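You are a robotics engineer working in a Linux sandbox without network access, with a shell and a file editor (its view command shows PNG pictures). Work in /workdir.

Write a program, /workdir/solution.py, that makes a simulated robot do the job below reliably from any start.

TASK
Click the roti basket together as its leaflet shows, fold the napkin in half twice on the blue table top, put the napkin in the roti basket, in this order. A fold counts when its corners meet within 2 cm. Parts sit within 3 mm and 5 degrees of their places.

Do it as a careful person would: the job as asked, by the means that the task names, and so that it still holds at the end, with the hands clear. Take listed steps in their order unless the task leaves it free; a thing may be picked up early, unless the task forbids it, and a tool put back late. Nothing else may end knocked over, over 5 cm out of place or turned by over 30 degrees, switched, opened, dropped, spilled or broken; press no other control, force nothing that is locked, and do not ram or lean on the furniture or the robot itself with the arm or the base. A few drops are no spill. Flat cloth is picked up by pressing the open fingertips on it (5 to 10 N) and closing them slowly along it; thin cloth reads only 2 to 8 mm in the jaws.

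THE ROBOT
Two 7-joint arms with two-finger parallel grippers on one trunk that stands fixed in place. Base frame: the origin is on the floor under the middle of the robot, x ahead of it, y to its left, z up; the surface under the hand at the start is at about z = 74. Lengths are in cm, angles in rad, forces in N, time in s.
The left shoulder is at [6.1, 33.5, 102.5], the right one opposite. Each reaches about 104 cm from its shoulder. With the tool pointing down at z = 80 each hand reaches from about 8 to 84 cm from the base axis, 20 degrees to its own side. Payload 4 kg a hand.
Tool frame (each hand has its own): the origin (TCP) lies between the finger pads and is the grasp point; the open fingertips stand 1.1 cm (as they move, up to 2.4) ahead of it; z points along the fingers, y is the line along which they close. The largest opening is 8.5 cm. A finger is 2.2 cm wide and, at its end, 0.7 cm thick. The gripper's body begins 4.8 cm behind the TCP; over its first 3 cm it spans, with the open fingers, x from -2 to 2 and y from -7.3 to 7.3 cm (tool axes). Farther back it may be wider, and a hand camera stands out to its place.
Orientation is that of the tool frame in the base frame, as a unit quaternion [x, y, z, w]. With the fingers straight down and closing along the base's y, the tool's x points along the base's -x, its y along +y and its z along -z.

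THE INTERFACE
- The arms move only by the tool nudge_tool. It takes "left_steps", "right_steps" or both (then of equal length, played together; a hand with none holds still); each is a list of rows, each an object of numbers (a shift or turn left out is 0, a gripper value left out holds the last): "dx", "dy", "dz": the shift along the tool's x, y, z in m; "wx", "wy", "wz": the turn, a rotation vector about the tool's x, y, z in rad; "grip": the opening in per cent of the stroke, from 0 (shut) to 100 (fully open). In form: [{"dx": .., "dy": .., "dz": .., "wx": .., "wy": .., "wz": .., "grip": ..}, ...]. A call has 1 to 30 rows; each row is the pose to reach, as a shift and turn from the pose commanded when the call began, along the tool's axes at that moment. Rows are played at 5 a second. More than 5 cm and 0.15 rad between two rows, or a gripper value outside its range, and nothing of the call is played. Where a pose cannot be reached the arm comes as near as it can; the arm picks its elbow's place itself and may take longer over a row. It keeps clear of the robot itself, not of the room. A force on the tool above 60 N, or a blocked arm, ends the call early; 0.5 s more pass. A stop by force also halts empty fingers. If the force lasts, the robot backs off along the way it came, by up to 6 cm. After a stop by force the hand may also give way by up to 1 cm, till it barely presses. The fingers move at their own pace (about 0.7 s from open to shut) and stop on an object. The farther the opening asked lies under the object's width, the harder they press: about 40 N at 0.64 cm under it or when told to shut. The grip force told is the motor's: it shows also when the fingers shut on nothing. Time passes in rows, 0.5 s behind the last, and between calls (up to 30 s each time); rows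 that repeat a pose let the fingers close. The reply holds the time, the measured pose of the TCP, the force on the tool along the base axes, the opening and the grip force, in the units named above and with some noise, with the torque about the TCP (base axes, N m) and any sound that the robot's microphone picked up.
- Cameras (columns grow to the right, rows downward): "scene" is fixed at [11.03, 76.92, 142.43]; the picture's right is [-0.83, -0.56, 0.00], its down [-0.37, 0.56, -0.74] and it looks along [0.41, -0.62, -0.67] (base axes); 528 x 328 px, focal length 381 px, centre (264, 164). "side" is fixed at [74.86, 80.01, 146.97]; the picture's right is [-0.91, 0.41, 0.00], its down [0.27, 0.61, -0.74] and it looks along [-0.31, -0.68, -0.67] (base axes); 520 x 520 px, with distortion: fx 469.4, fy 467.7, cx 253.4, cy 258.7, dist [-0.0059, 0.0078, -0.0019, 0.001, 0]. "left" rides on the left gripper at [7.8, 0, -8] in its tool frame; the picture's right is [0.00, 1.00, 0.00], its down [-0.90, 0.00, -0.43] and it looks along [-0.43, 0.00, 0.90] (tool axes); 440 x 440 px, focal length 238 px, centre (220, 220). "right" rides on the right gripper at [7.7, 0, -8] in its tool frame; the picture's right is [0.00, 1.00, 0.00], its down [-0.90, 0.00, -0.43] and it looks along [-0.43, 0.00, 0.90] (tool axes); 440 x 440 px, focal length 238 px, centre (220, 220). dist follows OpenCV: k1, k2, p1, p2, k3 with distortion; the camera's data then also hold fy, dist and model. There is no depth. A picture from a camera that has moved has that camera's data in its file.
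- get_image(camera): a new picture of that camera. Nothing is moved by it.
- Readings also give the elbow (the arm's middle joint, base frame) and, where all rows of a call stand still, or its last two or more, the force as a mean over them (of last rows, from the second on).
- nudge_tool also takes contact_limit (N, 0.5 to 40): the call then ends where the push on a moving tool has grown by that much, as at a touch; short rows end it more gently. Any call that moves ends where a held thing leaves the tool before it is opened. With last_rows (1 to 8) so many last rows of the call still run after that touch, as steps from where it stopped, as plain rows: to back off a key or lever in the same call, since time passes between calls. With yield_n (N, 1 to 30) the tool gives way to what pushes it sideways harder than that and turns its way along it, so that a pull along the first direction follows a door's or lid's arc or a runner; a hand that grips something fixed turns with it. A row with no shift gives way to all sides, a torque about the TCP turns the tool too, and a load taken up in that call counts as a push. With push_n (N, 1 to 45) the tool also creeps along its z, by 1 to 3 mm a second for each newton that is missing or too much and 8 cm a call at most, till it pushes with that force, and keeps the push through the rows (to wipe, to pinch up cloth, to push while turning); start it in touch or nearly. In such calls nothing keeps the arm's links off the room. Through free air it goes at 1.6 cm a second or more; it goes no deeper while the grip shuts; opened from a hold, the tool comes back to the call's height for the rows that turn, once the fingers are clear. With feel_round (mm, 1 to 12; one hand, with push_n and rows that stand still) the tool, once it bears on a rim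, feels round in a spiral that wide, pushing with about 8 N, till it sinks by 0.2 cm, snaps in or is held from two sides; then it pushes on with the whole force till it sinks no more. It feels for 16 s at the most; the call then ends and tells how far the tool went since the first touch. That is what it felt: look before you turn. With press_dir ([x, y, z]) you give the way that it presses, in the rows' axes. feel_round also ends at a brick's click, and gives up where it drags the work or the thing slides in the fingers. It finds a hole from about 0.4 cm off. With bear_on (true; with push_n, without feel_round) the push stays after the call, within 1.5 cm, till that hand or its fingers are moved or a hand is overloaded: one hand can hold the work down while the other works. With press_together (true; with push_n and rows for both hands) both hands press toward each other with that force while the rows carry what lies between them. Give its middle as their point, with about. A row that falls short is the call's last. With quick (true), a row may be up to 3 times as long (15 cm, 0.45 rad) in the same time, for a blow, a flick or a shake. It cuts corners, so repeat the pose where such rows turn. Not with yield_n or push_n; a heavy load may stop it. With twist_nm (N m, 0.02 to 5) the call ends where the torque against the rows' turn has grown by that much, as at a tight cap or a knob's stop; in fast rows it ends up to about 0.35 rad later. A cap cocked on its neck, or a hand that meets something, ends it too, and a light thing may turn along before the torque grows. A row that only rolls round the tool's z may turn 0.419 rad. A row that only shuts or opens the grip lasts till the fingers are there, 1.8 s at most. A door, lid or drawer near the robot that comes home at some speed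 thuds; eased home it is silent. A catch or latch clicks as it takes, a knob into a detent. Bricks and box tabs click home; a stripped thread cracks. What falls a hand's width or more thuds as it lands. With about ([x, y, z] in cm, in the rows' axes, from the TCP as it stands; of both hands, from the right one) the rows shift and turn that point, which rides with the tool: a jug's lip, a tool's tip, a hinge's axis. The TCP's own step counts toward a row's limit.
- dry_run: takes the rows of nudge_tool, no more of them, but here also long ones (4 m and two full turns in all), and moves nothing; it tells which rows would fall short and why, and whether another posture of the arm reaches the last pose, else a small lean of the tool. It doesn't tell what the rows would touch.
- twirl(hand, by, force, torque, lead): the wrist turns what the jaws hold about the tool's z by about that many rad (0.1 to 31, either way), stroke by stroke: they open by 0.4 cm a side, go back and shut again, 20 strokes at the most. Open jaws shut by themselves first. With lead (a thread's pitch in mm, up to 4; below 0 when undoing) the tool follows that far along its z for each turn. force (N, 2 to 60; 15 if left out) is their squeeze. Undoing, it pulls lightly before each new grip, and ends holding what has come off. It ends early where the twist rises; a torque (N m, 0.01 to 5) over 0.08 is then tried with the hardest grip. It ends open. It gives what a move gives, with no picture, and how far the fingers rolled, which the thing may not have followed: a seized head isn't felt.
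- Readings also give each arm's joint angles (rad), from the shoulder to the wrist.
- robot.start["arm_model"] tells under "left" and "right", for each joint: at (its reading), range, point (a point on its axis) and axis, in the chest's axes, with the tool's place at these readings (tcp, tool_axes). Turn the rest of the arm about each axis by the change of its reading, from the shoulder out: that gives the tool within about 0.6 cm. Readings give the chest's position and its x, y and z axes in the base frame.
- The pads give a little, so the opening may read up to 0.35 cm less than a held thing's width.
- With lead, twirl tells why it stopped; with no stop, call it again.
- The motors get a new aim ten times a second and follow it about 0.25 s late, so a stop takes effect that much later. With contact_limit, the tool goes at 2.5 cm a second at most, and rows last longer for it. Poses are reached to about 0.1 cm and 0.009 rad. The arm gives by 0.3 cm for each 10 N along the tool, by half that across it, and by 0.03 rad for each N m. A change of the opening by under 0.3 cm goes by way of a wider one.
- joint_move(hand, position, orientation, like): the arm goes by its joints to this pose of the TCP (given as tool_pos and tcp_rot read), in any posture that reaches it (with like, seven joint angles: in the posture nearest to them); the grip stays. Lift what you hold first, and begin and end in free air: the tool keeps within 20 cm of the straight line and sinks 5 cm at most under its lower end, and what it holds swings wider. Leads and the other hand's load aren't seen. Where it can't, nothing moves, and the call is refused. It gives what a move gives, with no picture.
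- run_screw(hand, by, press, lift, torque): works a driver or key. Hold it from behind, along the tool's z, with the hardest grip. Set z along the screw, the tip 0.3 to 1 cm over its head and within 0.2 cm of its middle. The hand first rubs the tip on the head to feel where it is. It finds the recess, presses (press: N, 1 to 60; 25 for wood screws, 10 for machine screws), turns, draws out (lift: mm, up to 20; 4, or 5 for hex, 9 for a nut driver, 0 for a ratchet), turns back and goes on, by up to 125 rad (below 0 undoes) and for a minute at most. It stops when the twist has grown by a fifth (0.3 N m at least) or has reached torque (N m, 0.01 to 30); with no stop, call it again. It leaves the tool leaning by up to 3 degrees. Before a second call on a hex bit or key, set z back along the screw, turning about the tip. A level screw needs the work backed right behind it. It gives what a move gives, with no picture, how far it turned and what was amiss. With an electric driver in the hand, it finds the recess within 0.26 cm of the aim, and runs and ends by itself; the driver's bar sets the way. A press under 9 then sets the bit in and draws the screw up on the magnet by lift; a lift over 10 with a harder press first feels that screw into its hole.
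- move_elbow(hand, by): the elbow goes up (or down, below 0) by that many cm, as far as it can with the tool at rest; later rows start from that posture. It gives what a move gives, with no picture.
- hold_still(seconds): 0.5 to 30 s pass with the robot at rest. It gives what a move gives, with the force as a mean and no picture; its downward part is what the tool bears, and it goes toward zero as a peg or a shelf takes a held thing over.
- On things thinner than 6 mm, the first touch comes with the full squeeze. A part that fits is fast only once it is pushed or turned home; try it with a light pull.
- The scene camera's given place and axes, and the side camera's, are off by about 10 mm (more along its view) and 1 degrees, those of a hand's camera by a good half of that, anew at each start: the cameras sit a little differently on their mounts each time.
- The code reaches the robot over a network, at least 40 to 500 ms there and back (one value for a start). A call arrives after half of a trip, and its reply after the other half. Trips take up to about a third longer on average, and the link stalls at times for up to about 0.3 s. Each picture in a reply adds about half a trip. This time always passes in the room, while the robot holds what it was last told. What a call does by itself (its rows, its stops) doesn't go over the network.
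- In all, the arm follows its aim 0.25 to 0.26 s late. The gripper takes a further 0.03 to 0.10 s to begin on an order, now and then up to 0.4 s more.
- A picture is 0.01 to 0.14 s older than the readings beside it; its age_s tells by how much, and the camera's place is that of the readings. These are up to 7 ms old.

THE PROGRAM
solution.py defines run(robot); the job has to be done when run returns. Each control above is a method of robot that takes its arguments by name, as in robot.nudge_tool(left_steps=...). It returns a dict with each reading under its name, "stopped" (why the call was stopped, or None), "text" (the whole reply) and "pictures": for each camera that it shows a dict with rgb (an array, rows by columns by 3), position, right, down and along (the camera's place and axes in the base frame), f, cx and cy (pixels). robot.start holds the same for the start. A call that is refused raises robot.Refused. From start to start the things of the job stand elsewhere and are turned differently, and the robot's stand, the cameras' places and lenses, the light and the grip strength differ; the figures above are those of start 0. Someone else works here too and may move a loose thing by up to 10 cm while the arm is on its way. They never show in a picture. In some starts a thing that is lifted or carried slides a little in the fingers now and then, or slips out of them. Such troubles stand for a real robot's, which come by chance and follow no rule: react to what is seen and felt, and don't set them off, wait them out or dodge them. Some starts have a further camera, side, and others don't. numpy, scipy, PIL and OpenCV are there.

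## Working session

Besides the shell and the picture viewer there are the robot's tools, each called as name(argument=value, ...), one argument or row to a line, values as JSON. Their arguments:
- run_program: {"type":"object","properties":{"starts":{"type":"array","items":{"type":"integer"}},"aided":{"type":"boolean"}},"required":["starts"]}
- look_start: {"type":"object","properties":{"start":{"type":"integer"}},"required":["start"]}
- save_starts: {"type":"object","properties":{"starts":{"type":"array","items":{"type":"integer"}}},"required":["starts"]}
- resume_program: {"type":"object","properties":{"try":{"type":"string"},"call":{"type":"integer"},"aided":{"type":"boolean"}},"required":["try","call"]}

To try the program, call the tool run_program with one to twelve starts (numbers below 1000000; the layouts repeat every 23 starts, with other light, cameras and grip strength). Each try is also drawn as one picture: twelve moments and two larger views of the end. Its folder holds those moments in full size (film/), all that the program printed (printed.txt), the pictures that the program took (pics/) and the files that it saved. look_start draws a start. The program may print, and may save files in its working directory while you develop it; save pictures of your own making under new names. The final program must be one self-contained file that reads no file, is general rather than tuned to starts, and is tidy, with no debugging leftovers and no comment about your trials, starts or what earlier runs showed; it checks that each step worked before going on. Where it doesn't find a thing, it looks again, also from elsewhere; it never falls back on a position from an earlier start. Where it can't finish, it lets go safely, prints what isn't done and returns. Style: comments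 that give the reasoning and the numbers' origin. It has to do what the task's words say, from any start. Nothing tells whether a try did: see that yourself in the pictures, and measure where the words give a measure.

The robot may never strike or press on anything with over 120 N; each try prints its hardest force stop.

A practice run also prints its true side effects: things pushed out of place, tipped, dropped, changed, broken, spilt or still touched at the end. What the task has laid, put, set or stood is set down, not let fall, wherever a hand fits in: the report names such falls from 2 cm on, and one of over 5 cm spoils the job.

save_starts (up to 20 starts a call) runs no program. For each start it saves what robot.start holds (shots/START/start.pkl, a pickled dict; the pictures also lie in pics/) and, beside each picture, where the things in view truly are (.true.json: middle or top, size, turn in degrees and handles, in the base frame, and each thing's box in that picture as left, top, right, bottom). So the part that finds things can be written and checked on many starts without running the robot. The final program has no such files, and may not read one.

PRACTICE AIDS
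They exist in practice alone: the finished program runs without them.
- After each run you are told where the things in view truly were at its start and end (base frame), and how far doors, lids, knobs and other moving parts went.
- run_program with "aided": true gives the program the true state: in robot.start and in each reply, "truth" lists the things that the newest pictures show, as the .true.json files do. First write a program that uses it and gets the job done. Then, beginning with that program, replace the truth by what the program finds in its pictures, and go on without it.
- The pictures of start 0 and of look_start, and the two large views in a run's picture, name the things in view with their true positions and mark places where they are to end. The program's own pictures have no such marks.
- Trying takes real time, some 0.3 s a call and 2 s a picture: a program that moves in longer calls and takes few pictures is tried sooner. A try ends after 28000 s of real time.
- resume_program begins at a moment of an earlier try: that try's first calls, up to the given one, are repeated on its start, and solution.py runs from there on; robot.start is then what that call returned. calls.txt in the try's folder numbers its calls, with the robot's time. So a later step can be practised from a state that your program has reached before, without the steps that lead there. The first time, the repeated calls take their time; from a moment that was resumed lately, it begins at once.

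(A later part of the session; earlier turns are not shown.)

run_program(
  starts=[1,6,7,11,12,14,15,16,17,20,21,22],
  aided=true,
)

```text
start 1: the program ran to its end; ended at 437 s after 240 calls; force stops 0; side effects: none; picture: runs/038_start1/film.png
truly, at the start (base frame, cm): roti basket middle [55.7, -45.5, 76.2], turned -86.0 degrees; steam grid middle [56.5, 8.5, 74.8], turned -94.0 degrees; steam grid middle [48.8, 29.5, 74.8], turned -136.0 degrees; basket handle middle [68.0, 23.8, 77.2], turned -90.0 degrees; rim trim middle [38.9, -45.9, 74.6], turned -111.0 degrees; basket handle middle [68.0, 16.8, 77.2], turned -90.0 degrees; rim trim middle [77.6, -49.4, 74.6], turned 145.0 degrees; napkin middle [63.9, -13.4, 74.1], its own corners [[47.5, 1.4, 74.1], [49.2, -28.7, 74.1], [78.6, -27.5, 75.8], [77.8, 2.4, 74.2]], 100% lying open; blue table top top [70.0, -16.7, 74.0], turned -90.0 degrees; roti basket top [55.7, -45.5, 75.2], turned -86.0 degrees
truly, at the end (base frame, cm): roti basket middle [56.5, -43.0, 76.2], turned -7.0 degrees; steam grid middle [61.6, -43.6, 75.2], turned -7.0 degrees; steam grid middle [51.6, -42.4, 75.2], turned -7.0 degrees; basket handle middle [45.7, -41.7, 80.0], turned -7.0 degrees; rim trim middle [55.2, -53.1, 78.3], turned -7.0 degrees; basket handle middle [67.3, -44.4, 80.0], turned 173.0 degrees; rim trim middle [57.7, -33.0, 78.3], turned 173.0 degrees; napkin middle [57.9, -45.5, 76.0], its own corners [[54.2, -35.6, 75.4], [54.4, -36.6, 75.6], [53.7, -36.5, 75.5], [53.9, -36.5, 75.4]], 26% lying open; blue table top top [70.0, -16.7, 74.0], turned -90.0 degrees; roti basket top [56.5, -43.0, 75.2], turned -7.0 degrees

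start 6: the program ran to its end; ended at 591 s after 272 calls; force stops 0; side effects: none; picture: runs/038_start6/film.png
truly, at the start (base frame, cm): roti basket middle [63.1, -21.2, 76.2], turned -89.0 degrees; steam grid middle [52.8, 29.9, 74.8], turned -79.0 degrees; steam grid middle [57.0, 48.5, 74.8], turned -105.0 degrees; basket handle middle [73.0, 43.7, 77.2], turned -90.0 degrees; rim trim middle [47.2, -29.8, 74.6], turned -109.0 degrees; basket handle middle [73.0, 36.8, 77.2], turned -90.0 degrees; rim trim middle [78.6, -22.8, 74.6], turned 103.0 degrees; napkin middle [66.8, 5.3, 74.0], its own corners [[50.6, 20.5, 74.1], [51.7, -9.7, 74.1], [82.0, -9.3, 74.2], [81.0, 20.9, 74.1]], 100% lying open; blue table top top [75.0, 3.3, 74.0], turned -90.0 degrees; roti basket top [63.1, -21.2, 75.2], turned -89.0 degrees
truly, at the end (base frame, cm): roti basket middle [58.8, -32.7, 76.2], turned -7.0 degrees; steam grid middle [63.8, -33.3, 75.2], turned -7.0 degrees; steam grid middle [53.8, -31.9, 75.2], turned 172.0 degrees; basket handle middle [48.0, -31.4, 80.0], turned 173.0 degrees; rim trim middle [57.6, -42.8, 78.3], turned -7.0 degrees; basket handle middle [69.7, -34.1, 80.0], turned 173.0 degrees; rim trim middle [60.1, -22.6, 78.3], turned 173.0 degrees; napkin middle [60.2, -35.1, 75.9], its own corners [[56.4, -25.7, 75.3], [55.7, -26.2, 75.7], [54.5, -25.9, 75.5], [56.6, -26.6, 75.4]], 27% lying open; blue table top top [75.0, 3.3, 74.0], turned -90.0 degrees; roti basket top [58.8, -32.7, 75.2], turned -7.0 degrees

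start 7: the program ran to its end; ended at 498 s after 277 calls; force stops 0; side effects: none; picture: runs/038_start7/film.png
truly, at the start (base frame, cm): roti basket middle [56.0, -37.8, 76.2], turned -85.0 degrees; steam grid middle [48.1, 22.2, 74.8], turned -60.0 degrees; steam grid middle [48.1, 43.8, 74.8], turned 41.0 degrees; basket handle middle [68.0, 33.8, 77.2], turned -90.0 degrees; rim trim middle [39.8, -30.0, 74.6], turned -91.0 degrees; basket handle middle [68.0, 26.8, 77.2], turned -90.0 degrees; rim trim middle [87.3, -27.1, 74.6], turned -20.0 degrees; napkin middle [54.3, -5.6, 74.0], its own corners [[39.2, 10.7, 74.1], [38.1, -19.5, 74.1], [68.4, -21.2, 74.2], [69.5, 9.0, 74.1]], 100% lying open; blue table top top [70.0, -6.7, 74.0], turned -90.0 degrees; roti basket top [56.0, -37.8, 75.2], turned -85.0 degrees
truly, at the end (base frame, cm): roti basket middle [55.0, -34.8, 76.2], turned -6.0 degrees; steam grid middle [59.9, -35.3, 75.2], turned -6.0 degrees; steam grid middle [50.0, -34.1, 75.2], turned 174.0 degrees; basket handle middle [44.2, -33.6, 80.0], turned 174.0 degrees; rim trim middle [53.9, -44.8, 78.3], turned -6.0 degrees; basket handle middle [65.8, -35.9, 80.0], turned 173.0 degrees; rim trim middle [56.1, -24.7, 78.3], turned -6.0 degrees; napkin middle [56.4, -36.8, 76.0], its own corners [[52.0, -27.0, 75.3], [50.5, -28.8, 76.1], [49.9, -29.0, 76.0], [52.1, -27.8, 75.5]], 27% lying open; blue table top top [70.0, -6.7, 74.0], turned -90.0 degrees; roti basket top [55.0, -34.8, 75.2], turned -6.0 degrees

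start 11: the program ran to its end; ended at 517 s after 241 calls; force stops 0; side effects: none; picture: runs/038_start11/film.png
truly, at the start (base frame, cm): roti basket middle [56.5, -42.2, 76.2], turned -90.0 degrees; steam grid middle [50.4, 16.7, 74.8], turned -67.0 degrees; steam grid middle [47.5, 33.9, 74.8], turned 103.0 degrees; basket handle middle [68.0, 23.8, 77.2], turned -90.0 degrees; rim trim middle [40.4, -42.8, 74.6], turned 113.0 degrees; basket handle middle [68.0, 16.8, 77.2], turned -90.0 degrees; rim trim middle [77.5, -39.5, 74.6], turned -149.0 degrees; napkin middle [57.1, -10.3, 74.0], its own corners [[40.1, 3.9, 74.1], [42.9, -26.2, 74.1], [73.1, -24.0, 74.2], [70.4, 6.2, 74.1]], 100% lying open; blue table top top [70.0, -16.7, 74.0], turned -90.0 degrees; roti basket top [56.5, -42.2, 75.2], turned -90.0 degrees; roti basket leaflet middle [89.7, -9.7, 87.3], turned -95.0 degrees
truly, at the end (base frame, cm): roti basket middle [55.4, -39.9, 76.2], turned -7.0 degrees; steam grid middle [60.5, -40.4, 75.2], turned -7.0 degrees; steam grid middle [50.5, -39.1, 75.2], turned 173.0 degrees; basket handle middle [44.6, -38.6, 80.0], turned -7.0 degrees; rim trim middle [54.2, -49.9, 78.3], turned 173.0 degrees; basket handle middle [66.3, -41.2, 80.0], turned 173.0 degrees; rim trim middle [56.7, -29.8, 78.3], turned -7.0 degrees; napkin middle [57.1, -41.8, 75.9], its own corners [[53.9, -31.6, 75.3], [55.0, -32.2, 75.7], [54.4, -31.9, 75.4], [53.1, -33.4, 75.4]], 26% lying open; blue table top top [70.0, -16.7, 74.0], turned -90.0 degrees; roti basket top [55.4, -39.9, 75.2], turned -7.0 degrees

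start 12: the program ran to its end; ended at 522 s after 293 calls; force stops 0; side effects: none; picture: runs/038_start12/film.png
truly, at the start (base frame, cm): roti basket middle [46.4, -38.0, 76.2], turned -88.0 degrees; steam grid middle [44.6, 21.8, 74.8], turned -89.0 degrees; steam grid middle [47.0, 40.4, 74.8], turned 30.0 degrees; basket handle middle [63.0, 28.8, 77.2], turned -90.0 degrees; rim trim middle [32.2, -18.4, 74.6], turned -92.0 degrees; basket handle middle [63.0, 21.8, 77.2], turned -90.0 degrees; rim trim middle [73.0, -46.6, 74.6], turned 46.0 degrees; napkin middle [52.6, -7.8, 74.0], its own corners [[36.3, 7.2, 74.1], [37.6, -23.0, 74.1], [68.0, -22.3, 74.2], [66.6, 8.0, 74.1]], 100% lying open; blue table top top [65.0, -11.7, 74.0], turned -90.0 degrees; roti basket top [46.4, -38.0, 75.2], turned -88.0 degrees; roti basket leaflet middle [83.7, -14.1, 87.3], turned -101.0 degrees
truly, at the end (base frame, cm): roti basket middle [53.9, -37.3, 76.2], turned -7.0 degrees; steam grid middle [59.0, -37.9, 75.2], turned -7.0 degrees; steam grid middle [48.9, -36.7, 75.2], turned 173.0 degrees; basket handle middle [58.4, 32.0, 74.8], turned 86.0 degrees; rim trim middle [55.2, -27.2, 78.3], turned -7.0 degrees; basket handle middle [64.7, -38.7, 80.0], turned 173.0 degrees; rim trim middle [52.6, -47.4, 78.3], turned 173.0 degrees; napkin middle [55.6, -37.8, 75.8], its own corners [[51.6, -28.3, 75.5], [51.7, -29.7, 75.6], [48.8, -29.3, 75.3], [53.8, -27.3, 76.4]], 32% lying open; blue table top top [65.0, -11.7, 74.0], turned -90.0 degrees; roti basket top [53.9, -37.3, 75.2], turned -7.0 degrees

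start 14: the program ran to its end; ended at 439 s after 253 calls; force stops 0; side effects: none; picture: runs/038_start14/film.png
truly, at the start (base frame, cm): roti basket middle [54.9, -37.8, 76.2], turned -91.0 degrees; steam grid middle [49.6, 18.0, 74.8], turned -91.0 degrees; steam grid middle [44.6, 41.9, 74.8], turned 164.0 degrees; basket handle middle [68.0, 33.8, 77.2], turned -90.0 degrees; rim trim middle [40.0, -38.3, 74.6], turned 99.0 degrees; basket handle middle [68.0, 26.8, 77.2], turned -90.0 degrees; rim trim middle [76.6, -38.0, 74.6], turned 167.0 degrees; napkin middle [57.6, -2.8, 74.0], its own corners [[41.2, 12.2, 74.1], [42.6, -18.0, 74.1], [73.0, -17.3, 74.2], [71.6, 13.0, 74.1]], 100% lying open; blue table top top [70.0, -6.7, 74.0], turned -90.0 degrees; roti basket top [54.9, -37.8, 75.2], turned -91.0 degrees
truly, at the end (base frame, cm): roti basket middle [55.0, -32.4, 76.2], turned -7.0 degrees; steam grid middle [60.0, -33.0, 75.2], turned -7.0 degrees; steam grid middle [49.9, -31.6, 75.2], turned 173.0 degrees; basket handle middle [44.2, -31.0, 80.0], turned 173.0 degrees; rim trim middle [56.3, -22.3, 78.3], turned 173.0 degrees; basket handle middle [65.9, -33.7, 80.0], turned 173.0 degrees; rim trim middle [53.8, -42.4, 78.3], turned 173.0 degrees; napkin middle [56.3, -34.8, 76.0], its own corners [[53.6, -27.1, 75.3], [55.0, -25.7, 75.7], [51.4, -24.7, 75.3], [53.0, -24.8, 75.3]], 28% lying open; blue table top top [70.0, -6.7, 74.0], turned -90.0 degrees; roti basket top [55.0, -32.4, 75.2], turned -7.0 degrees

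start 15: the program ran to its end; ended at 525 s after 276 calls; force stops 0; side effects: none; picture: runs/038_start15/film.png
truly, at the start (base frame, cm): roti basket middle [49.7, -37.9, 76.2], turned 80.0 degrees; steam grid middle [42.2, 23.5, 74.8], turned -92.0 degrees; steam grid middle [53.6, 42.8, 74.8], turned 76.0 degrees; basket handle middle [63.0, 33.8, 77.2], turned -90.0 degrees; rim trim middle [34.3, -39.1, 74.6], turned -83.0 degrees; basket handle middle [63.0, 26.8, 77.2], turned -90.0 degrees; rim trim middle [68.8, -33.6, 74.6], turned 103.0 degrees; napkin middle [52.8, -1.0, 74.0], its own corners [[36.4, 14.0, 74.1], [37.8, -16.2, 74.1], [68.2, -15.4, 74.2], [66.8, 14.8, 74.1]], 100% lying open; blue table top top [65.0, -6.7, 74.0], turned -90.0 degrees; roti basket top [49.7, -37.9, 75.2], turned 80.0 degrees
truly, at the end (base frame, cm): roti basket middle [52.5, -30.4, 76.2], turned -7.0 degrees; steam grid middle [47.4, -30.0, 75.2], turned -7.0 degrees; steam grid middle [57.5, -31.1, 75.2], turned -7.0 degrees; basket handle middle [41.6, -29.1, 80.0], turned 173.0 degrees; rim trim middle [51.3, -40.5, 78.3], turned 173.0 degrees; basket handle middle [63.3, -31.7, 80.0], turned 173.0 degrees; rim trim middle [53.7, -20.3, 78.3], turned -7.0 degrees; napkin middle [53.6, -32.0, 75.9], its own corners [[50.0, -22.4, 75.3], [49.3, -22.8, 75.6], [47.1, -23.7, 75.3], [50.5, -23.2, 75.5]], 27% lying open; blue table top top [65.0, -6.7, 74.0], turned -90.0 degrees; roti basket top [52.5, -30.4, 75.2], turned -7.0 degrees

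start 16: the program ran to its end; ended at 478 s after 259 calls; force stops 0; side effects: none; picture: runs/038_start16/film.png
truly, at the start (base frame, cm): roti basket middle [56.0, -35.2, 76.2], turned -90.0 degrees; steam grid middle [49.5, 22.1, 74.8], turned -84.0 degrees; steam grid middle [51.3, 41.0, 74.8], turned -135.0 degrees; basket handle middle [68.0, 33.8, 77.2], turned -90.0 degrees; rim trim middle [42.8, -43.3, 74.6], turned 87.0 degrees; basket handle middle [68.0, 26.8, 77.2], turned -90.0 degrees; rim trim middle [85.1, -36.2, 74.6], turned -23.0 degrees; napkin middle [54.3, -2.8, 74.0], its own corners [[40.0, 14.2, 74.1], [37.5, -15.9, 74.1], [67.6, -19.1, 74.2], [70.2, 11.0, 74.1]], 100% lying open; blue table top top [70.0, -6.7, 74.0], turned -90.0 degrees; roti basket top [56.0, -35.2, 75.2], turned -90.0 degrees
truly, at the end (base frame, cm): roti basket middle [55.5, -33.2, 76.2], turned -7.0 degrees; steam grid middle [60.6, -33.7, 75.2], turned -7.0 degrees; steam grid middle [50.5, -32.4, 75.2], turned -7.0 degrees; basket handle middle [44.7, -31.9, 80.0], turned 173.0 degrees; rim trim middle [54.4, -43.3, 78.3], turned 173.0 degrees; basket handle middle [66.4, -34.5, 80.0], turned 173.0 degrees; rim trim middle [56.7, -23.1, 78.3], turned -7.0 degrees; napkin middle [54.7, -35.5, 76.0], its own corners [[48.2, -28.1, 75.8], [50.3, -27.5, 76.5], [48.1, -27.8, 75.8], [49.2, -26.1, 75.6]], 28% lying open; blue table top top [70.0, -6.7, 74.0], turned -90.0 degrees; roti basket top [55.5, -33.2, 75.2], turned -7.0 degrees

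start 17: the program ran to its end; ended at 515 s after 242 calls; force stops 0; side effects: none; picture: runs/038_start17/film.png
truly, at the start (base frame, cm): roti basket middle [62.8, -40.4, 76.2], turned -89.0 degrees; steam grid middle [52.7, 16.9, 74.8], turned 87.0 degrees; steam grid middle [52.9, 37.1, 74.8], turned 21.0 degrees; basket handle middle [73.0, 28.8, 77.2], turned -90.0 degrees; rim trim middle [47.6, -39.9, 74.6], turned -76.0 degrees; basket handle middle [73.0, 21.8, 77.2], turned -90.0 degrees; rim trim middle [85.8, -35.4, 74.6], turned 163.0 degrees; napkin middle [62.6, -7.8, 74.0], its own corners [[46.3, 7.2, 74.1], [47.6, -23.0, 74.1], [78.0, -22.3, 74.2], [76.6, 8.0, 74.1]], 100% lying open; blue table top top [75.0, -11.7, 74.0], turned -90.0 degrees; roti basket top [62.8, -40.4, 75.2], turned -89.0 degrees
truly, at the end (base frame, cm): roti basket middle [59.3, -36.8, 76.2], turned -7.0 degrees; steam grid middle [54.2, -35.9, 75.2], turned 172.0 degrees; steam grid middle [64.4, -37.4, 75.2], turned 173.0 degrees; basket handle middle [48.5, -35.4, 80.0], turned 172.0 degrees; rim trim middle [58.0, -46.9, 78.3], turned -7.0 degrees; basket handle middle [70.1, -38.2, 80.0], turned 172.0 degrees; rim trim middle [60.6, -26.7, 78.3], turned 173.0 degrees; napkin middle [61.2, -38.9, 76.0], its own corners [[58.2, -28.9, 75.3], [57.6, -29.7, 75.7], [56.7, -30.0, 75.3], [58.2, -29.6, 75.5]], 26% lying open; blue table top top [75.0, -11.7, 74.0], turned -90.0 degrees; roti basket top [59.3, -36.8, 75.2], turned -7.0 degrees

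start 20: the program ran to its end; ended at 464 s after 256 calls; force stops 0; side effects: none; picture: runs/038_start20/film.png
truly, at the start (base frame, cm): roti basket middle [46.3, -36.4, 76.2], turned -83.0 degrees; steam grid middle [38.9, 26.3, 74.8], turned -77.0 degrees; steam grid middle [37.8, 41.6, 74.8], turned -80.0 degrees; basket handle middle [58.0, 38.8, 77.2], turned -90.0 degrees; rim trim middle [34.5, -16.3, 74.6], turned 13.0 degrees; basket handle middle [58.0, 31.8, 77.2], turned -90.0 degrees; rim trim middle [71.0, -29.8, 74.6], turned 99.0 degrees; napkin middle [47.6, 2.2, 74.0], its own corners [[31.2, 17.2, 74.1], [32.6, -13.0, 74.1], [63.0, -12.3, 74.2], [61.6, 18.0, 74.1]], 100% lying open; blue table top top [60.0, -1.7, 74.0], turned -90.0 degrees; roti basket top [46.3, -36.4, 75.2], turned -83.0 degrees; roti basket leaflet middle [81.3, 2.7, 87.3], turned -86.0 degrees
truly, at the end (base frame, cm): roti basket middle [51.0, -27.3, 76.2], turned -7.0 degrees; steam grid middle [56.1, -28.0, 75.2], turned -7.0 degrees; steam grid middle [46.0, -26.7, 75.2], turned -7.0 degrees; basket handle middle [40.2, -26.0, 80.0], turned 173.0 degrees; rim trim middle [49.7, -37.4, 78.3], turned -7.0 degrees; basket handle middle [61.8, -28.6, 80.0], turned 173.0 degrees; rim trim middle [52.2, -17.2, 78.3], turned 173.0 degrees; napkin middle [52.3, -29.4, 75.9], its own corners [[48.8, -19.1, 75.5], [48.6, -20.7, 75.6], [47.7, -20.6, 75.4], [48.7, -19.9, 75.4]], 27% lying open; blue table top top [60.0, -1.7, 74.0], turned -90.0 degrees; roti basket top [51.0, -27.3, 75.2], turned -7.0 degrees

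start 21: the program ran to its end; ended at 412 s after 237 calls; force stops 0; side effects: none; picture: runs/038_start21/film.png
truly, at the start (base frame, cm): roti basket middle [48.2, -51.9, 76.2], turned -73.0 degrees; steam grid middle [40.3, 17.0, 74.8], turned -109.0 degrees; steam grid middle [42.9, 38.0, 74.8], turned -151.0 degrees; basket handle middle [58.0, 28.7, 77.2], turned -90.0 degrees; rim trim middle [47.2, -26.7, 74.6], turned 14.0 degrees; basket handle middle [58.0, 21.8, 77.2], turned -90.0 degrees; rim trim middle [70.2, -35.1, 74.6], turned 82.0 degrees; napkin middle [47.6, -7.8, 74.0], its own corners [[31.3, 7.2, 74.1], [32.6, -23.1, 74.1], [63.0, -22.3, 74.2], [61.6, 7.9, 74.1]], 100% lying open; blue table top top [60.0, -11.7, 74.0], turned -90.0 degrees; roti basket top [48.2, -51.9, 75.2], turned -73.0 degrees; roti basket leaflet middle [77.5, -2.1, 87.3], turned -84.0 degrees
truly, at the end (base frame, cm): roti basket middle [53.5, -37.1, 76.2], turned -7.0 degrees; steam grid middle [58.5, -37.7, 75.2], turned -7.0 degrees; steam grid middle [48.6, -36.4, 75.2], turned -7.0 degrees; basket handle middle [42.7, -35.8, 80.0], turned -7.0 degrees; rim trim middle [54.7, -27.0, 78.3], turned -7.0 degrees; basket handle middle [64.3, -38.4, 80.0], turned 173.0 degrees; rim trim middle [52.3, -47.2, 78.3], turned 173.0 degrees; napkin middle [54.7, -39.1, 75.9], its own corners [[51.4, -29.4, 75.3], [50.7, -30.0, 75.6], [50.1, -29.9, 75.3], [51.4, -30.3, 75.4]], 26% lying open; blue table top top [60.0, -11.7, 74.0], turned -90.0 degrees

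start 22: the program ran to its end; ended at 484 s after 277 calls; force stops 0; side effects: none; picture: runs/038_start22/film.png
truly, at the start (base frame, cm): roti basket middle [57.1, -36.4, 76.2], turned -94.0 degrees; steam grid middle [51.9, 24.3, 74.8], turned 79.0 degrees; steam grid middle [48.4, 40.1, 74.8], turned 75.0 degrees; basket handle middle [68.0, 33.7, 77.2], turned -90.0 degrees; rim trim middle [40.9, -34.6, 74.6], turned -104.0 degrees; basket handle middle [68.0, 26.8, 77.2], turned -90.0 degrees; rim trim middle [83.6, -35.8, 74.6], turned 53.0 degrees; napkin middle [57.6, -2.8, 74.0], its own corners [[41.3, 12.2, 74.1], [42.6, -18.1, 74.1], [73.0, -17.3, 74.2], [71.6, 12.9, 74.1]], 100% lying open; blue table top top [70.0, -6.7, 74.0], turned -90.0 degrees; roti basket top [57.1, -36.4, 75.2], turned -94.0 degrees; roti basket leaflet middle [91.2, -1.8, 87.3], turned -87.0 degrees
truly, at the end (base frame, cm): roti basket middle [54.4, -32.1, 76.2], turned -6.0 degrees; steam grid middle [59.6, -32.6, 75.2], turned 173.0 degrees; steam grid middle [49.5, -31.3, 75.2], turned 173.0 degrees; basket handle middle [43.6, -30.9, 80.0], turned 174.0 degrees; rim trim middle [53.2, -42.2, 78.3], turned -7.0 degrees; basket handle middle [65.2, -33.3, 80.0], turned 173.0 degrees; rim trim middle [55.5, -22.0, 78.3], turned 173.0 degrees; napkin middle [56.0, -34.1, 75.9], its own corners [[53.5, -22.9, 75.3], [51.0, -26.2, 75.9], [50.3, -26.4, 75.8], [52.9, -24.0, 75.4]], 29% lying open; blue table top top [70.0, -6.7, 74.0], turned -90.0 degrees; roti basket top [54.4, -32.1, 75.2], turned -6.0 degrees
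```

```bash
cd /workdir; for s in 1 6 7 11 12 14 15 16 17 20 21 22; do echo "## $s"; grep -h "^NAP\|^== nap\|FAIL\|looking again" runs/038_start$s/log.txt | sed 's/\[\[.*\]\]//' | cut -c1-130; done
```

```text
## 1
a grid is not where it was; looking again
== napkin [62.61  1.96 74.1 ] [ 64.36 -28.19  74.1 ] err [-0.04  0.06 -0.05] [ 0.46 -0.09 -0.85]
NAP pinch 352.7  top 75.6 d [26.42 26.52 30.26 30.17 40.73 39.59] op [0.19, 0.2]
NAP carry 357.1  top 92.0 d [ 2.22  1.12 30.24 29.39 30.4  29.29] op [0.19, 0.2]
NAP carry 364.4  top 76.2 d [ 0.68  0.71 30.3  30.11 30.4  30.  ] op [0.19, 0.2]
NAP fold1 372.0  top 76.2 d [ 0.59  0.71 30.3  30.11 30.4  30.  ] op [8.52, 0.2]
NAP carry 380.0  top 76.9 d [0.83 1.58 1.18 0.46 0.66 1.44] op [8.52, 0.2]
NAP fold2 392.5  top 76.7 d [0.83 1.08 0.79 0.55 0.7  0.81] op [8.52, 0.01]
NAP pinch 412.9  top 77.1 d [0.83 0.99 0.79 0.46 0.66 0.81] op [8.52, 0.36]
NAP carry 421.7  top 86.5 d [0.81 0.91 0.97 0.3  0.7  0.73] op [8.52, 0.36]
NAP carry 426.7  top 80.7 d [1.04 0.73 1.05 0.32 1.17 0.5 ] op [8.52, 0.36]
FAIL the napkin hangs over the basket's rim
NAP end 436.3  top 79.2 d [0.95 0.71 1.04 0.22 1.03 0.55] op [8.52, 8.49]
## 6
== napkin [65.83 20.6  74.1 ] [66.73 -9.55 74.1 ] err [ 0.03 -0.1   0.  ] [-0.12 -0.05 -0.05]
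NAP pinch 493.1  top 75.5 d [26.7  25.1  30.33 30.3  40.18 39.55] op [0.19, 0.16]
NAP carry 498.0  top 92.0 d [ 3.36  2.58 29.73 29.7  31.38 28.26] op [0.19, 0.16]
NAP carry 505.5  top 76.1 d [ 0.68  1.75 29.92 30.21 30.8  29.31] op [0.19, 0.16]
NAP fold1 515.2  top 75.9 d [ 0.77  1.8  29.92 30.21 30.9  29.21] op [8.53, 0.16]
NAP carry 524.4  top 77.0 d [0.73 3.47 1.58 2.36 1.92 1.22] op [8.53, 0.16]
NAP fold2 539.1  top 76.7 d [0.73 2.44 1.07 2.34 1.88 0.44] op [8.53, 0.0]
NAP pinch 562.2  top 76.9 d [0.81 2.33 1.27 2.26 1.75 0.59] op [8.53, 0.28]
NAP carry 570.6  top 86.1 d [0.81 1.99 0.95 2.16 1.6  0.41] op [8.53, 0.28]
NAP carry 576.4  top 80.5 d [0.93 1.14 1.02 2.19 1.93 1.12] op [8.53, 0.28]
FAIL the napkin hangs over the basket's rim
NAP end 588.2  top 79.4 d [0.93 1.25 0.95 2.22 1.92 1.03] op [8.53, 8.47]
## 7
it slipped out of the fingers; looking again
== napkin [54.37 10.04 74.1 ] [ 53.12 -20.16  74.1 ] err [0.02 0.19 0.  ] [-0.13  0.19 -0.05]
NAP pinch 416.6  top 75.5 d [26.44 26.74 30.32 30.21 40.75 39.82] op [0.2, 0.26]
NAP carry 421.0  top 92.0 d [ 1.96  0.79 30.2  29.84 30.7  29.38] op [0.2, 0.19]
NAP carry 427.5  top 76.0 d [ 0.51  0.41 30.3  30.21 30.6  29.91] op [0.2, 0.19]
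NAP fold1 435.0  top 76.0 d [ 0.57  0.41 30.3  30.21 30.6  29.91] op [8.51, 0.19]
NAP carry 443.1  top 77.0 d [0.65 2.1  0.51 1.81 1.7  0.63] op [8.51, 0.19]
NAP fold2 455.2  top 76.0 d [0.65 1.39 0.54 1.84 1.77 0.64] op [8.51, 0.0]
NAP pinch 475.0  top 76.7 d [0.71 1.47 0.5  1.84 1.7  0.55] op [8.51, 0.4]
NAP carry 483.3  top 86.2 d [0.77 1.27 1.03 1.97 2.   0.75] op [8.51, 0.31]
NAP carry 488.4  top 80.4 d [0.82 0.63 2.47 2.53 3.01 1.93] op [8.51, 0.31]
FAIL the napkin hangs over the basket's rim
NAP end 497.6  top 79.3 d [0.83 0.64 2.48 2.56 2.98 1.98] op [8.51, 8.51]
## 11
== napkin [55.13  4.94 74.1 ] [ 57.88 -25.26  74.1 ] err [-0.12 -0.11  0.  ] [-0.12 -0.16 -0.05]
NAP pinch 418.2  top 75.5 d [24.83 26.85 30.35 30.23 40.45 39.14] op [0.31, 0.2]
NAP carry 423.4  top 92.1 d [ 3.1   1.49 30.21 29.75 30.73 29.34] op [0.19, 0.2]
NAP carry 431.0  top 76.3 d [ 2.37  0.77 30.24 30.05 30.95 29.32] op [0.19, 0.2]
NAP fold1 440.4  top 76.1 d [ 2.46  0.77 30.22 30.02 30.93 29.29] op [8.52, 0.2]
NAP carry 449.6  top 77.2 d [2.63 1.84 2.83 3.41 1.06 4.56] op [8.52, 0.2]
NAP fold2 464.7  top 76.9 d [2.65 1.02 1.59 3.   0.64 3.26] op [8.52, 0.0]
NAP pinch 488.0  top 76.5 d [2.75 1.25 2.01 3.11 0.81 3.59] op [8.52, 0.34]
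NAP carry 497.4  top 85.8 d [2.55 1.1  2.13 3.11 1.1  3.49] op [8.52, 0.25]
NAP carry 503.3  top 80.1 d [1.97 0.73 1.36 1.91 0.65 2.22] op [8.52, 0.25]
FAIL the napkin hangs over the basket's rim
NAP end 514.2  top 78.7 d [1.97 0.73 1.32 1.98 0.59 2.27] op [8.52, 8.48]
## 12
it slipped out of the fingers; looking again
a trim is not where it was; looking again
it slipped out of the fingers; looking again
FAIL not found: handle
== napkin [51.39  7.66 74.1 ] [ 52.79 -22.54  74.1 ] err [-0.06  0.06  0.  ] [-0.01  0.11 -0.05]
NAP pinch 443.1  top 75.7 d [26.4  26.7  30.31 30.21 40.64 39.87] op [0.26, 0.2]
NAP carry 447.3  top 92.1 d [ 3.47  2.22 30.29 29.73 32.05 28.02] op [0.21, 0.2]
NAP carry 453.6  top 76.4 d [ 3.33  1.87 30.23 30.22 32.05 28.44] op [0.21, 0.25]
NAP fold1 460.8  top 76.5 d [ 3.33  1.77 30.33 30.22 32.05 28.54] op [8.5, 0.19]
NAP carry 468.6  top 77.1 d [3.19 3.47 3.13 3.22 1.2  0.9 ] op [8.5, 0.19]
NAP fold2 480.4  top 76.3 d [3.22 3.22 2.72 3.34 1.22 1.15] op [8.5, 0.0]
NAP pinch 499.8  top 76.1 d [3.31 3.13 2.72 3.34 1.28 1.12] op [8.5, 0.77]
NAP carry 508.2  top 85.2 d [3.36 3.19 2.75 3.23 1.17 1.63] op [8.5, 0.69]
NAP carry 512.9  top 79.3 d [2.7  2.86 1.41 5.5  2.85 3.42] op [8.5, 0.64]
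FAIL the napkin hangs over the basket's rim
NAP end 521.6  top 77.7 d [2.58 2.94 1.41 5.5  2.98 3.29] op [8.5, 8.49]
## 14
== napkin [56.27 12.71 74.1 ] [ 57.62 -17.59  74.1 ] err [-0.13  0.11  0.  ] [-0.18  0.06 -0.05]
NAP pinch 361.1  top 75.6 d [26.51 25.81 30.1  30.25 40.74 39.11] op [0.19, 0.22]
NAP carry 365.2  top 92.0 d [ 2.6   5.32 26.44 29.21 28.77 27.28] op [0.19, 0.22]
NAP carry 371.4  top 76.1 d [ 2.25  5.7  29.18 30.21 29.11 30.63] op [0.19, 0.22]
NAP fold1 378.7  top 76.5 d [ 2.24  5.8  29.46 30.21 29.32 30.73] op [8.53, 0.22]
NAP carry 386.5  top 78.0 d [2.2  4.45 1.83 1.8  3.09 2.94] op [8.53, 0.16]
NAP fold2 398.1  top 77.7 d [2.25 4.42 1.98 1.75 3.05 2.94] op [8.53, 0.01]
NAP pinch 417.4  top 76.4 d [2.28 4.32 2.04 1.71 3.04 2.84] op [8.53, 0.39]
NAP carry 425.1  top 85.7 d [2.3  4.03 1.88 1.7  2.92 2.62] op [8.53, 0.34]
NAP carry 429.9  top 80.1 d [2.45 3.79 2.09 1.6  3.26 2.27] op [8.53, 0.34]
FAIL the napkin hangs over the basket's rim
NAP end 438.7  top 79.3 d [2.38 3.76 2.02 1.6  3.26 2.23] op [8.53, 8.5]
## 15
a grid is not where it was; looking again
== napkin [51.57 14.29 74.1 ] [ 52.77 -15.91  74.1 ] err [-0.03 -0.11  0.  ] [-0.23 -0.11 -0.05]
NAP pinch 439.0  top 75.5 d [26.02 26.22 30.24 30.25 40.32 39.59] op [0.2, 0.15]
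NAP carry 443.5  top 92.2 d [ 1.42  1.6  29.62 29.74 30.79 28.6 ] op [0.2, 0.15]
NAP carry 450.3  top 76.1 d [ 0.64  1.49 30.21 30.11 30.7  29.61] op [0.2, 0.21]
NAP fold1 458.5  top 75.8 d [ 0.64  1.79 30.12 30.31 30.9  29.52] op [8.53, 0.21]
NAP carry 467.0  top 76.9 d [0.68 3.53 1.08 3.07 2.64 0.54] op [8.53, 0.18]
NAP fold2 479.9  top 76.5 d [0.68 2.66 0.71 2.97 2.56 0.47] op [8.53, 0.0]
NAP pinch 500.8  top 76.2 d [0.86 2.44 0.82 2.88 2.3  0.58] op [8.53, 0.25]
NAP carry 508.9  top 85.6 d [0.79 2.03 0.99 3.   2.57 1.04] op [8.53, 0.25]
NAP carry 514.1  top 79.6 d [0.96 2.49 0.78 3.44 3.18 1.17] op [8.53, 0.25]
FAIL the napkin hangs over the basket's rim
NAP end 524.1  top 79.1 d [0.96 2.4  0.86 3.44 3.18 1.27] op [8.53, 8.52]
## 16
== napkin [55.14 12.54 74.1 ] [ 52.39 -17.51  74.1 ] err [ 0.04 -0.06  0.  ] [-0.16 -0.01 -0.05]
NAP pinch 396.1  top 75.5 d [26.63 26.62 30.38 30.28 40.82 39.89] op [0.22, 0.21]
NAP carry 400.5  top 92.0 d [ 1.38  1.28 30.23 30.2  31.22 29.21] op [0.19, 0.21]
NAP carry 407.1  top 76.0 d [ 2.86  1.35 30.35 30.31 31.67 29.  ] op [0.24, 0.21]
NAP fold1 414.8  top 76.3 d [ 2.91  1.35 30.22 30.1  31.54 28.8 ] op [8.51, 0.21]
NAP carry 422.9  top 77.2 d [2.64 3.5  4.46 1.3  1.7  2.22] op [8.51, 0.16]
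NAP fold2 434.9  top 76.2 d [2.6  2.77 3.55 1.36 1.6  1.53] op [8.51, 0.0]
NAP pinch 455.3  top 76.3 d [2.6  2.67 3.55 1.28 1.6  1.53] op [8.51, 0.27]
NAP carry 463.0  top 85.4 d [2.64 2.49 3.02 1.78 0.92 1.56] op [8.51, 0.25]
NAP carry 468.0  top 79.6 d [2.28 2.3  2.39 2.03 0.32 1.91] op [8.51, 0.25]
FAIL the napkin hangs over the basket's rim
NAP end 477.5  top 79.2 d [2.24 2.33 2.29 2.03 0.32 1.99] op [8.51, 8.5]
## 17
== napkin [61.34  7.7  74.1 ] [ 62.79 -22.45  74.1 ] err [-0.11  0.1   0.  ] [-0.01  0.2  -0.05]
NAP pinch 415.2  top 75.5 d [26.51 26.71 30.25 30.26 40.88 39.7 ] op [0.22, 0.23]
NAP carry 420.0  top 92.0 d [ 1.61  1.08 30.31 29.92 30.7  29.57] op [0.22, 0.23]
NAP carry 427.4  top 76.1 d [ 0.51  0.47 30.3  30.21 30.6  29.9 ] op [0.22, 0.23]
NAP fold1 436.7  top 76.1 d [ 0.57  0.49 30.3  30.31 30.7  29.91] op [8.53, 0.23]
NAP carry 445.6  top 77.0 d [0.73 2.01 1.19 1.11 0.86 1.29] op [8.53, 0.16]
NAP fold2 461.9  top 76.1 d [0.73 1.27 0.57 1.11 0.86 0.67] op [8.53, 0.02]
NAP pinch 485.9  top 76.8 d [0.65 1.23 0.65 0.91 0.71 0.68] op [8.53, 0.28]
NAP carry 494.9  top 86.1 d [0.71 1.02 0.58 0.76 0.81 0.47] op [8.53, 0.28]
NAP carry 500.6  top 80.3 d [0.73 0.98 1.08 1.5  1.84 0.64] op [8.53, 0.28]
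FAIL the napkin hangs over the basket's rim
NAP end 512.2  top 79.3 d [0.73 1.03 1.08 1.57 1.86 0.64] op [8.53, 8.52]
## 20
a trim is not where it was; looking again
a trim is not where it was; looking again
== napkin [46.21 17.78 74.1 ] [ 47.71 -12.57  74.1 ] err [-0.19  0.18  0.  ] [-0.09  0.08 -0.05]
NAP pinch 382.5  top 75.5 d [26.41 26.61 30.34 30.25 40.81 39.7 ] op [0.21, 0.21]
NAP carry 387.1  top 92.1 d [ 1.73  0.71 30.21 29.96 30.7  29.49] op [0.21, 0.21]
NAP carry 393.6  top 76.2 d [ 0.65  0.47 30.3  30.21 30.6  29.9 ] op [0.21, 0.21]
NAP fold1 401.2  top 76.2 d [ 0.57  0.47 30.3  30.21 30.6  29.9 ] op [8.55, 0.21]
NAP carry 409.3  top 77.1 d [0.57 1.45 1.07 0.85 0.42 1.05] op [8.55, 0.21]
NAP fold2 421.9  top 77.0 d [0.65 1.09 0.83 0.85 0.33 0.7 ] op [8.55, 0.0]
NAP pinch 441.7  top 76.9 d [0.65 1.16 1.08 0.67 0.17 0.77] op [8.55, 0.33]
NAP carry 449.0  top 86.0 d [0.68 1.1  1.45 0.3  0.61 0.83] op [8.55, 0.25]
NAP carry 454.1  top 80.3 d [0.81 0.92 1.52 1.22 1.86 0.71] op [8.55, 0.25]
FAIL the napkin hangs over the basket's rim
NAP end 463.6  top 78.6 d [0.81 0.93 1.62 1.22 1.86 0.83] op [8.55, 8.56]
## 21
== napkin [46.4   7.57 74.1 ] [ 47.9  -22.53  74.1 ] err [-0.05  0.02  0.  ] [ 0.1   0.17 -0.05]
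NAP pinch 330.7  top 75.6 d [26.62 26.72 30.25 30.26 40.87 39.78] op [0.19, 0.19]
NAP carry 335.2  top 92.1 d [ 2.64  0.86 30.3  29.67 30.8  29.22] op [0.19, 0.19]
NAP carry 341.5  top 76.3 d [ 0.65  0.54 30.3  30.21 30.7  29.8 ] op [0.19, 0.19]
NAP fold1 349.0  top 76.3 d [ 0.57  0.49 30.2  30.21 30.6  29.8 ] op [8.54, 0.19]
NAP carry 356.9  top 76.8 d [0.73 1.36 0.5  1.31 1.03 0.68] op [8.54, 0.14]
NAP fold2 368.5  top 76.1 d [0.73 1.12 0.46 1.31 1.03 0.58] op [8.54, 0.0]
NAP pinch 388.4  top 76.6 d [0.73 1.07 0.33 1.2  1.   0.62] op [8.54, 0.72]
NAP carry 396.9  top 85.9 d [0.71 0.97 0.44 1.26 1.   0.49] op [8.54, 0.3]
NAP carry 401.8  top 80.2 d [0.91 0.79 1.01 1.36 1.49 0.66] op [8.54, 0.3]
FAIL the napkin hangs over the basket's rim
NAP end 411.3  top 79.4 d [0.91 0.68 0.97 1.36 1.39 0.79] op [8.54, 8.53]
## 22
== napkin [56.4  12.53 74.1 ] [ 57.7  -17.77  74.1 ] err [-0.05 -0.02  0.  ] [-0.1  -0.07 -0.05]
NAP pinch 403.8  top 75.5 d [26.51 26.61 30.35 30.25 40.88 39.7 ] op [0.19, 0.22]
NAP carry 408.0  top 91.9 d [ 2.22  0.95 30.2  29.64 30.51 29.39] op [0.19, 0.22]
NAP carry 414.4  top 76.3 d [ 0.73  0.54 30.2  30.21 30.6  29.8 ] op [0.19, 0.22]
NAP fold1 422.2  top 76.3 d [ 0.73  0.47 30.3  30.21 30.6  29.9 ] op [8.49, 0.22]
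NAP carry 430.2  top 76.9 d [0.93 1.4  0.98 0.55 0.79 1.18] op [8.49, 0.22]
NAP fold2 442.0  top 76.5 d [0.95 1.05 0.81 0.59 0.66 0.94] op [8.49, 0.03]
NAP pinch 461.4  top 76.7 d [0.95 1.1  1.03 0.46 0.73 0.9 ] op [8.49, 0.33]
NAP carry 469.3  top 86.1 d [0.93 0.57 2.32 2.   2.77 1.5 ] op [8.49, 0.28]
NAP carry 474.3  top 80.2 d [1.26 0.54 4.83 3.49 4.7  3.67] op [8.49, 0.28]
FAIL the napkin hangs over the basket's rim
NAP end 483.6  top 78.1 d [1.26 0.73 4.18 3.56 4.77 2.95] op [8.49, 8.54]
```

```bash
cd /workdir && cat cbase.py c17.py
```

```text
def pinch(a,S,W,F=7,n=None,above=0.7):
    n=n or int(round(W/0.37))
    g=W/STROKE*100
    T={h:p.shifted(above*UP) for h,p in S.items()}
    if W>5:
        tip=np.interp(g,[20,35,60,100],[2.42,2.35,2.06,1.08]); T={h:p.backed(tip-2.3) for h,p in T.items()}
    ok=a.move_both(T,step=2,grip=W); a.move_both(T)
    if not ok: say(a,'short False',*S)
    a.nudge(**{h+'_steps':[{}]*7 for h in S},push_n=F)
    rows=[{}]*2+[{'grip':min(100,x)} for x in np.linspace(g,0,n)]+[{'grip':0}]
    a.nudge(**{h+'_steps':rows for h in S},push_n=F); say(a,'pinched',*S)
def lay(a,S,d,end,prof,tag='',step=1.1,spin=0,cam='side'):
    """prof: (travel, height, tilt) knots; end: where the middle of the tips ends; spin: turn about the vertical while hanging"""
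    if len(S)==2:
        h0,h1=S; u=unit(S[h1].p-S[h0].p); S={h0:S[h0].shifted(0.1*u),h1:S[h1].shifted(-0.1*u)}
    mid=np.mean([p.point([0,0,TIP]) for p in S.values()],0); to=at_height(end,mid[2])
    def at(p,s,z,t,f=1,g=1):
        Rz=turn(UP,spin*g)
        return tips_at(mid+f*(to-mid+d*(s-prof[-1][0]))+Rz@(p.point([0,0,TIP])-mid)+z*UP,turn(np.cross(UP,d),t)@Rz@p.R)
    z0=prof[0][1]
    if spin: K=[(0,z0*f,0,0,0) for f in np.linspace(0.1,1,10)]+[(0,z0,0,f,f) for f in (1-np.cos(np.linspace(0,np.pi,21)[1:]))/2]
    else: K=[(0,z0*min(1,f*1.3),0,f,0) for f in np.linspace(0,1,int(np.linalg.norm(at(S[h0],*prof[0]).p-S[h0].p)/1.5)+2)[1:]]
    ok=a.play({h:[at(p,*k) for k in K] for h,p in S.items()})
    if not ok: print('note upfail',a.reply['text'][-90:].replace('\n',' '))
    if tag: nap(a,'hang'+tag,cam)
    K=[np.array(k0)+f*(np.array(k1)-k0) for k0,k1 in zip(prof,prof[1:]) for f in np.linspace(0,1,int(max(np.hypot(k1[0]-k0[0],k1[1]-k0[1])/step,abs(k1[2]-k0[2])/6))+2)[1:]]
    ok=a.play({h:[at(p,*k) for k in K] for h,p in S.items()})
    if not ok: print('note dnfail',a.reply['text'][-90:].replace('\n',' '))
    if tag: nap(a,'laid'+tag,cam)
def release(a,S,d,far=3,op=2.1,rise=2.5):
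    E={h:a.pose(h) for h in S}
    a.play({h:[E[h]]*3 for h in S},grip=op)
    a.play({h:[E[h].shifted(d*far*f+rise*f*UP) for f in np.linspace(0.1,1,6)]+[E[h].shifted(d*far+(rise+6*f)*UP) for f in np.linspace(0.3,1,3)] for h in S})
def fold1(a,W=4.4):
    a.unwind('left',Pose([48,24,92],down(60))); a.unwind('right',Pose([48,-12,92],down(-60)))
    A,B,C,D=nap(a)
    ml,mr=(A+D)/2,(B+C)/2; u=unit(at_height(ml-mr,0)); yaw=azimuth(u)
    S={'left':tips_at(ml-3*u,down(yaw)),'right':tips_at(mr+3*u,down(yaw+180))}
    a.move_both({h:S[h].shifted(5*UP) for h in S},grip=W)
    pinch(a,S,W,n=12)
    lay(a,S,heading(180),[41,8],[(0,17,0),(21,0.6,0)]); release(a,S,heading(180))
    return nap(a,'f1')
def sweep(a,E,out,b,o=0.6,F=8,L=7):
    """E: edge points per hand (left is the far one); out: outward direction"""
    yaw=azimuth(np.cross([0,np.sign(out[1]),0]*np.abs(out[1])+[out[0]*np.sign(out[1]),0,0] if 0 else out*np.sign(out[1]),UP)); W=b+o
    S={h:tips_at(at_height(E[h],74.2)+out*(o-b)/2,down(yaw+(0 if h=='left' else 180),-L)) for h in E}
    a.move_both({h:S[h].shifted(5*UP) for h in S},grip=W)
    T={h:S[h].shifted(0.8*UP) for h in S}; a.move_both(T,step=2); a.move_both(T)
    a.nudge(**{h+'_steps':[{}]*7 for h in S},push_n=F)
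    ws=list(np.linspace(W,0,int(W/0.34)+1))+[0]*4
    a.nudge(**{h+'_steps':[{'grip':100*w/STROKE,'dy':-(out@S[h].R[:,1])*(W-w2)/200} for w,w2 in zip([W]+ws[:-1],ws)] for h in S},push_n=F)
    say(a,'pinched',*S)
    return {h:tips_at(at_height(E[h],74.0)-out*b,S[h].R) for h in S}
def path(a,S,d,K,step=1.2,**kw):
    """K: knots (travel, height, tilt), the first is where it is"""
    at=lambda p,s,z,t=0:tips_at(p.point([0,0,TIP])+d*s+z*UP,turn(np.cross(UP,d),t)@p.R)
    K=[np.r_[k,0][:3] for k in K]
    K=[k0+f*(k1-k0) for k0,k1 in zip(K,K[1:]) for f in np.linspace(0,1,int(max(np.hypot(*(k1-k0)[:2])/step,abs(k1[2]-k0[2])/6))+2)[1:]]
    if not a.play({h:[at(p,*k) for k in K] for h,p in S.items()},**kw): print('note fail',a.reply['text'][-90:].replace('\n',' '))
def crease_pinch(a,E,out,b,o,lean,F=7,pin=1):
    W=b+o; u=np.cross(out,UP)
    S={h:tips_at(at_height(E[h],74.3)+out*(o-b)/2,down(azimuth(u)+(0 if h=='left' else 180),-lean[h])) for h in E}
    a.move_both({h:S[h].shifted(7*UP) for h in S},grip=W)
    T={h:S[h].shifted(1.2*UP) for h in S}; a.move_both(T,step=2); a.move_both(T)
    a.nudge(**{h+'_steps':[{}]*8 for h in S},push_n=F)
    ws=list(np.linspace(W,0,int(W/0.34)+1))+[0]*4
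    a.nudge(**{h+'_steps':[{'grip':100*w/STROKE,'dy':-pin*(out@S[h].R[:,1])*(W-w2)/200} for w,w2 in zip([W]+ws[:-1],ws)] for h in S},push_n=F)
    say(a,'pinched',*S)
    return {h:tips_at(at_height(E[h],74.0)-out*(b*pin+(1-pin)*(b-o)/2),S[h].R) for h in S}
def start_fold(a,O):
    a.unwind('left',Pose([48,24,92],down(60))); a.unwind('right',Pose([48,-12,92],down(-60)))
    A,B,C,D=nap(a)
    ml,mr=(A+D)/2,(B+C)/2; u=unit(at_height(ml-mr,0)); yaw=azimuth(u); d=np.cross(UP,u)
    S={'left':tips_at(ml-3*u,down(yaw)),'right':tips_at(mr+3*u,down(yaw+180))}
    a.move_both({h:S[h].shifted(5*UP) for h in S},grip=4.4)
    pinch(a,S,4.4,n=12)
    lay(a,S,d,O,[(0,17,0),(21,0.6,0)]); release(a,['left'],d)
    a.move('left',Pose([42,42,92],down(80))); nap(a,'f1')
    return u,d,S['right'].R,np.linalg.norm(ml-mr)/2-3
def scoop(a,h,e,inw,th,b,o=1.0,F=6,pin=1):
    """e: point on the nose; inw: direction into the cloth"""
    W=(b+o)/np.cos(np.radians(th)); Rr=down(wrap(azimuth(inw)-90,180),th,azimuth(inw)); c=Rr[:,1]*np.sign(Rr[:,1]@inw)
    tip=lambda w:np.interp(w/STROKE*100,[20,35,60,100],[2.42,2.35,2.06,1.08])
    def at(w,adv,z): return Pose(at_height(e,74+z+0.7*np.sin(np.radians(th)))+inw*(adv-o)+c*w/2,Rr).backed(tip(w))
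    a.move(h,at(W,0,7),grip=W); a.move(h,at(W,0,1.2),step=2)
    a.nudge(**{h+'_steps':[{}]*8},push_n=F)
    P0=at(W,0,0); ws=list(np.linspace(W,0,int(W/0.34)+1))+[0]*4; rows=[]
    for w,w2 in zip([W]+ws[:-1],ws):
        q=P0.local(at(w2,(W-w2)*np.cos(np.radians(th))*pin,0).p-(tip(W)-tip(w2))*Rr[:,2]*0)
        rows.append({'grip':100*w/STROKE,'dy':q[1]/100,'dz':q[2]/100})
    a.nudge(**{h+'_steps':rows},push_n=F); say(a,'pinched',h)
    return a.pose(h)
def twofold(a,O,end=180,ins=3,flatten=True,dr=0):
    h,g='right','left'; W=4.2
    a.unwind('left',Pose([48,24,92],down(60))); a.unwind('right',Pose([48,-12,92],down(-60)))
    A,B,C,D=nap(a)
    ml,mr=(A+D)/2,(B+C)/2; u=unit(at_height(ml-mr,0)); yaw=azimuth(u); d=np.cross(UP,u)
    S={'left':tips_at(ml-ins*u,down(yaw)),'right':tips_at(mr+ins*u,down(yaw+180))}
    a.move_both({h:S[h].shifted(5*UP) for h in S},grip=W)
    pinch(a,S,W,n=12); a.nudge(left_steps=[{}]*2,right_steps=[{}]*2)
    lay(a,S,d,O,[(0,17,0),(21,0.6,0)]); release(a,[g],d)
    a.move(g,Pose([42,44,94],down(80))); c1=nap(a,'f1')
    R0=S[h].R; r=np.linalg.norm(ml-mr)/2-ins
    def at(t,z): return tips_at(O+turn(UP,t)@(-u)*(np.sqrt(r*r-max(0,z-1.6)**2)+dr*t/180)+z*UP,turn(UP,t)@R0)
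    def go(*K,n=6): a.play({h:[at(*(np.array(k0)+f*(np.array(k1)-k0))) for k0,k1 in zip(K,K[1:]) for f in np.linspace(0,1,2+int(max(abs(k1[0]-k0[0])/n,abs(k1[1]-k0[1])/(n/4))))[1:]]})
    E=(end,1.6); go((0,0.7),(15,4),(45,6),(135,6),(end-15,4),E); c2=nap(a,'a0')
    M=at(*E).point([0,0,TIP]); R=at(*E).R
    T=lambda s,z,t=0,w=0:tips_at(at_height(M,74+z)+d*s+w*u,turn(np.cross(UP,-d),-t)@R)
    a.move(h,T(0,1.6),T(0,1.6),grip=1.5); a.move(h,T(0.5,3),T(1,6),step=0.8)
    if flatten:
        a.move(h,T(-1,5),grip=0); a.move(h,T(-0.5,2.5),T(1.3,1.0),step=0.6); a.nudge(right_steps=[{}]*8,push_n=3)
        P=a.pose(h); a.play({h:[P.shifted(d*f) for f in np.linspace(0.2,1.2,6)]},push_n=2)
        a.move(h,a.pose(h).shifted(6*UP),step=1.5)
    c4=nap(a,'pr'); print('RES',0,end,ins,dr,*c2.ravel(),*c4.ravel())
    a.move(h,Pose(O-d*2+22*UP,down(0))); shot(a,h,'over')
    return u,d,c4
def main(robot,k):
    a=Arms(robot); h='right'; O=np.array([39,8,74.]); phi=(0,15,30)[k%3]; back=(0,-30)[k//3%2]; H=(6.5,9)[k//6]
    u,d,c4=twofold(a,O,end=179)
    K=np.array(tru(a,'napkin')[0]['corners']); nose=np.sort((K-O)@u)[:2].mean(); print('K',K.tolist(),nose)
    O=O+nose*u+d*((c4[0]-O)@d+12.6)
    e,inw,th,b=(O+1.0*d+0.3*u,unit(u-d),10,4.2)
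    P=scoop(a,h,e,inw,th,b); op=a.opening(h)
    c5=nap(a,'pin3'); print('RES',1,0,op,k,*c4.ravel(),*c5.ravel())
    t0=P.point([0,0,TIP]); w0=azimuth(inw)
    G=lambda p,z,way,th=0:tips_at(at_height(p,74+z),down(way-90,th,way))
    Bk=flat(50.5,-26.1,-97); w1=83+phi; q=lambda s:Bk.p+heading(w1)*s; s1=-7.5-phi/30
    mid=(t0+q(17))/2
    a.move(h,G(t0-inw,2.5,w0,th),G(mid,H-2,(w0+2*w1)/3,th/2),G(q(17),H-0.5,w1),G(q(12),H,w1),step=1.2); c6=nap(a,'lift3'); print('RES',2,phi,H,k,*c5.ravel(),*c6.ravel())
    end=G(q(s1),2.6,w1,back)
    a.move(h,G(q(3),H,w1,back/2),G(q(s1+3.5),5,w1,back),end,step=1.1); c8=nap(a,'laid3')
    a.move(h,end,end,grip=2.5); a.move(h,end.backed(3),G(q(-2),15,83),step=1); c9=nap(a,'f3'); shot(a,h,'f3r')
    print('RES',3,phi,back,H,*c4.ravel(),*c9.ravel())
```

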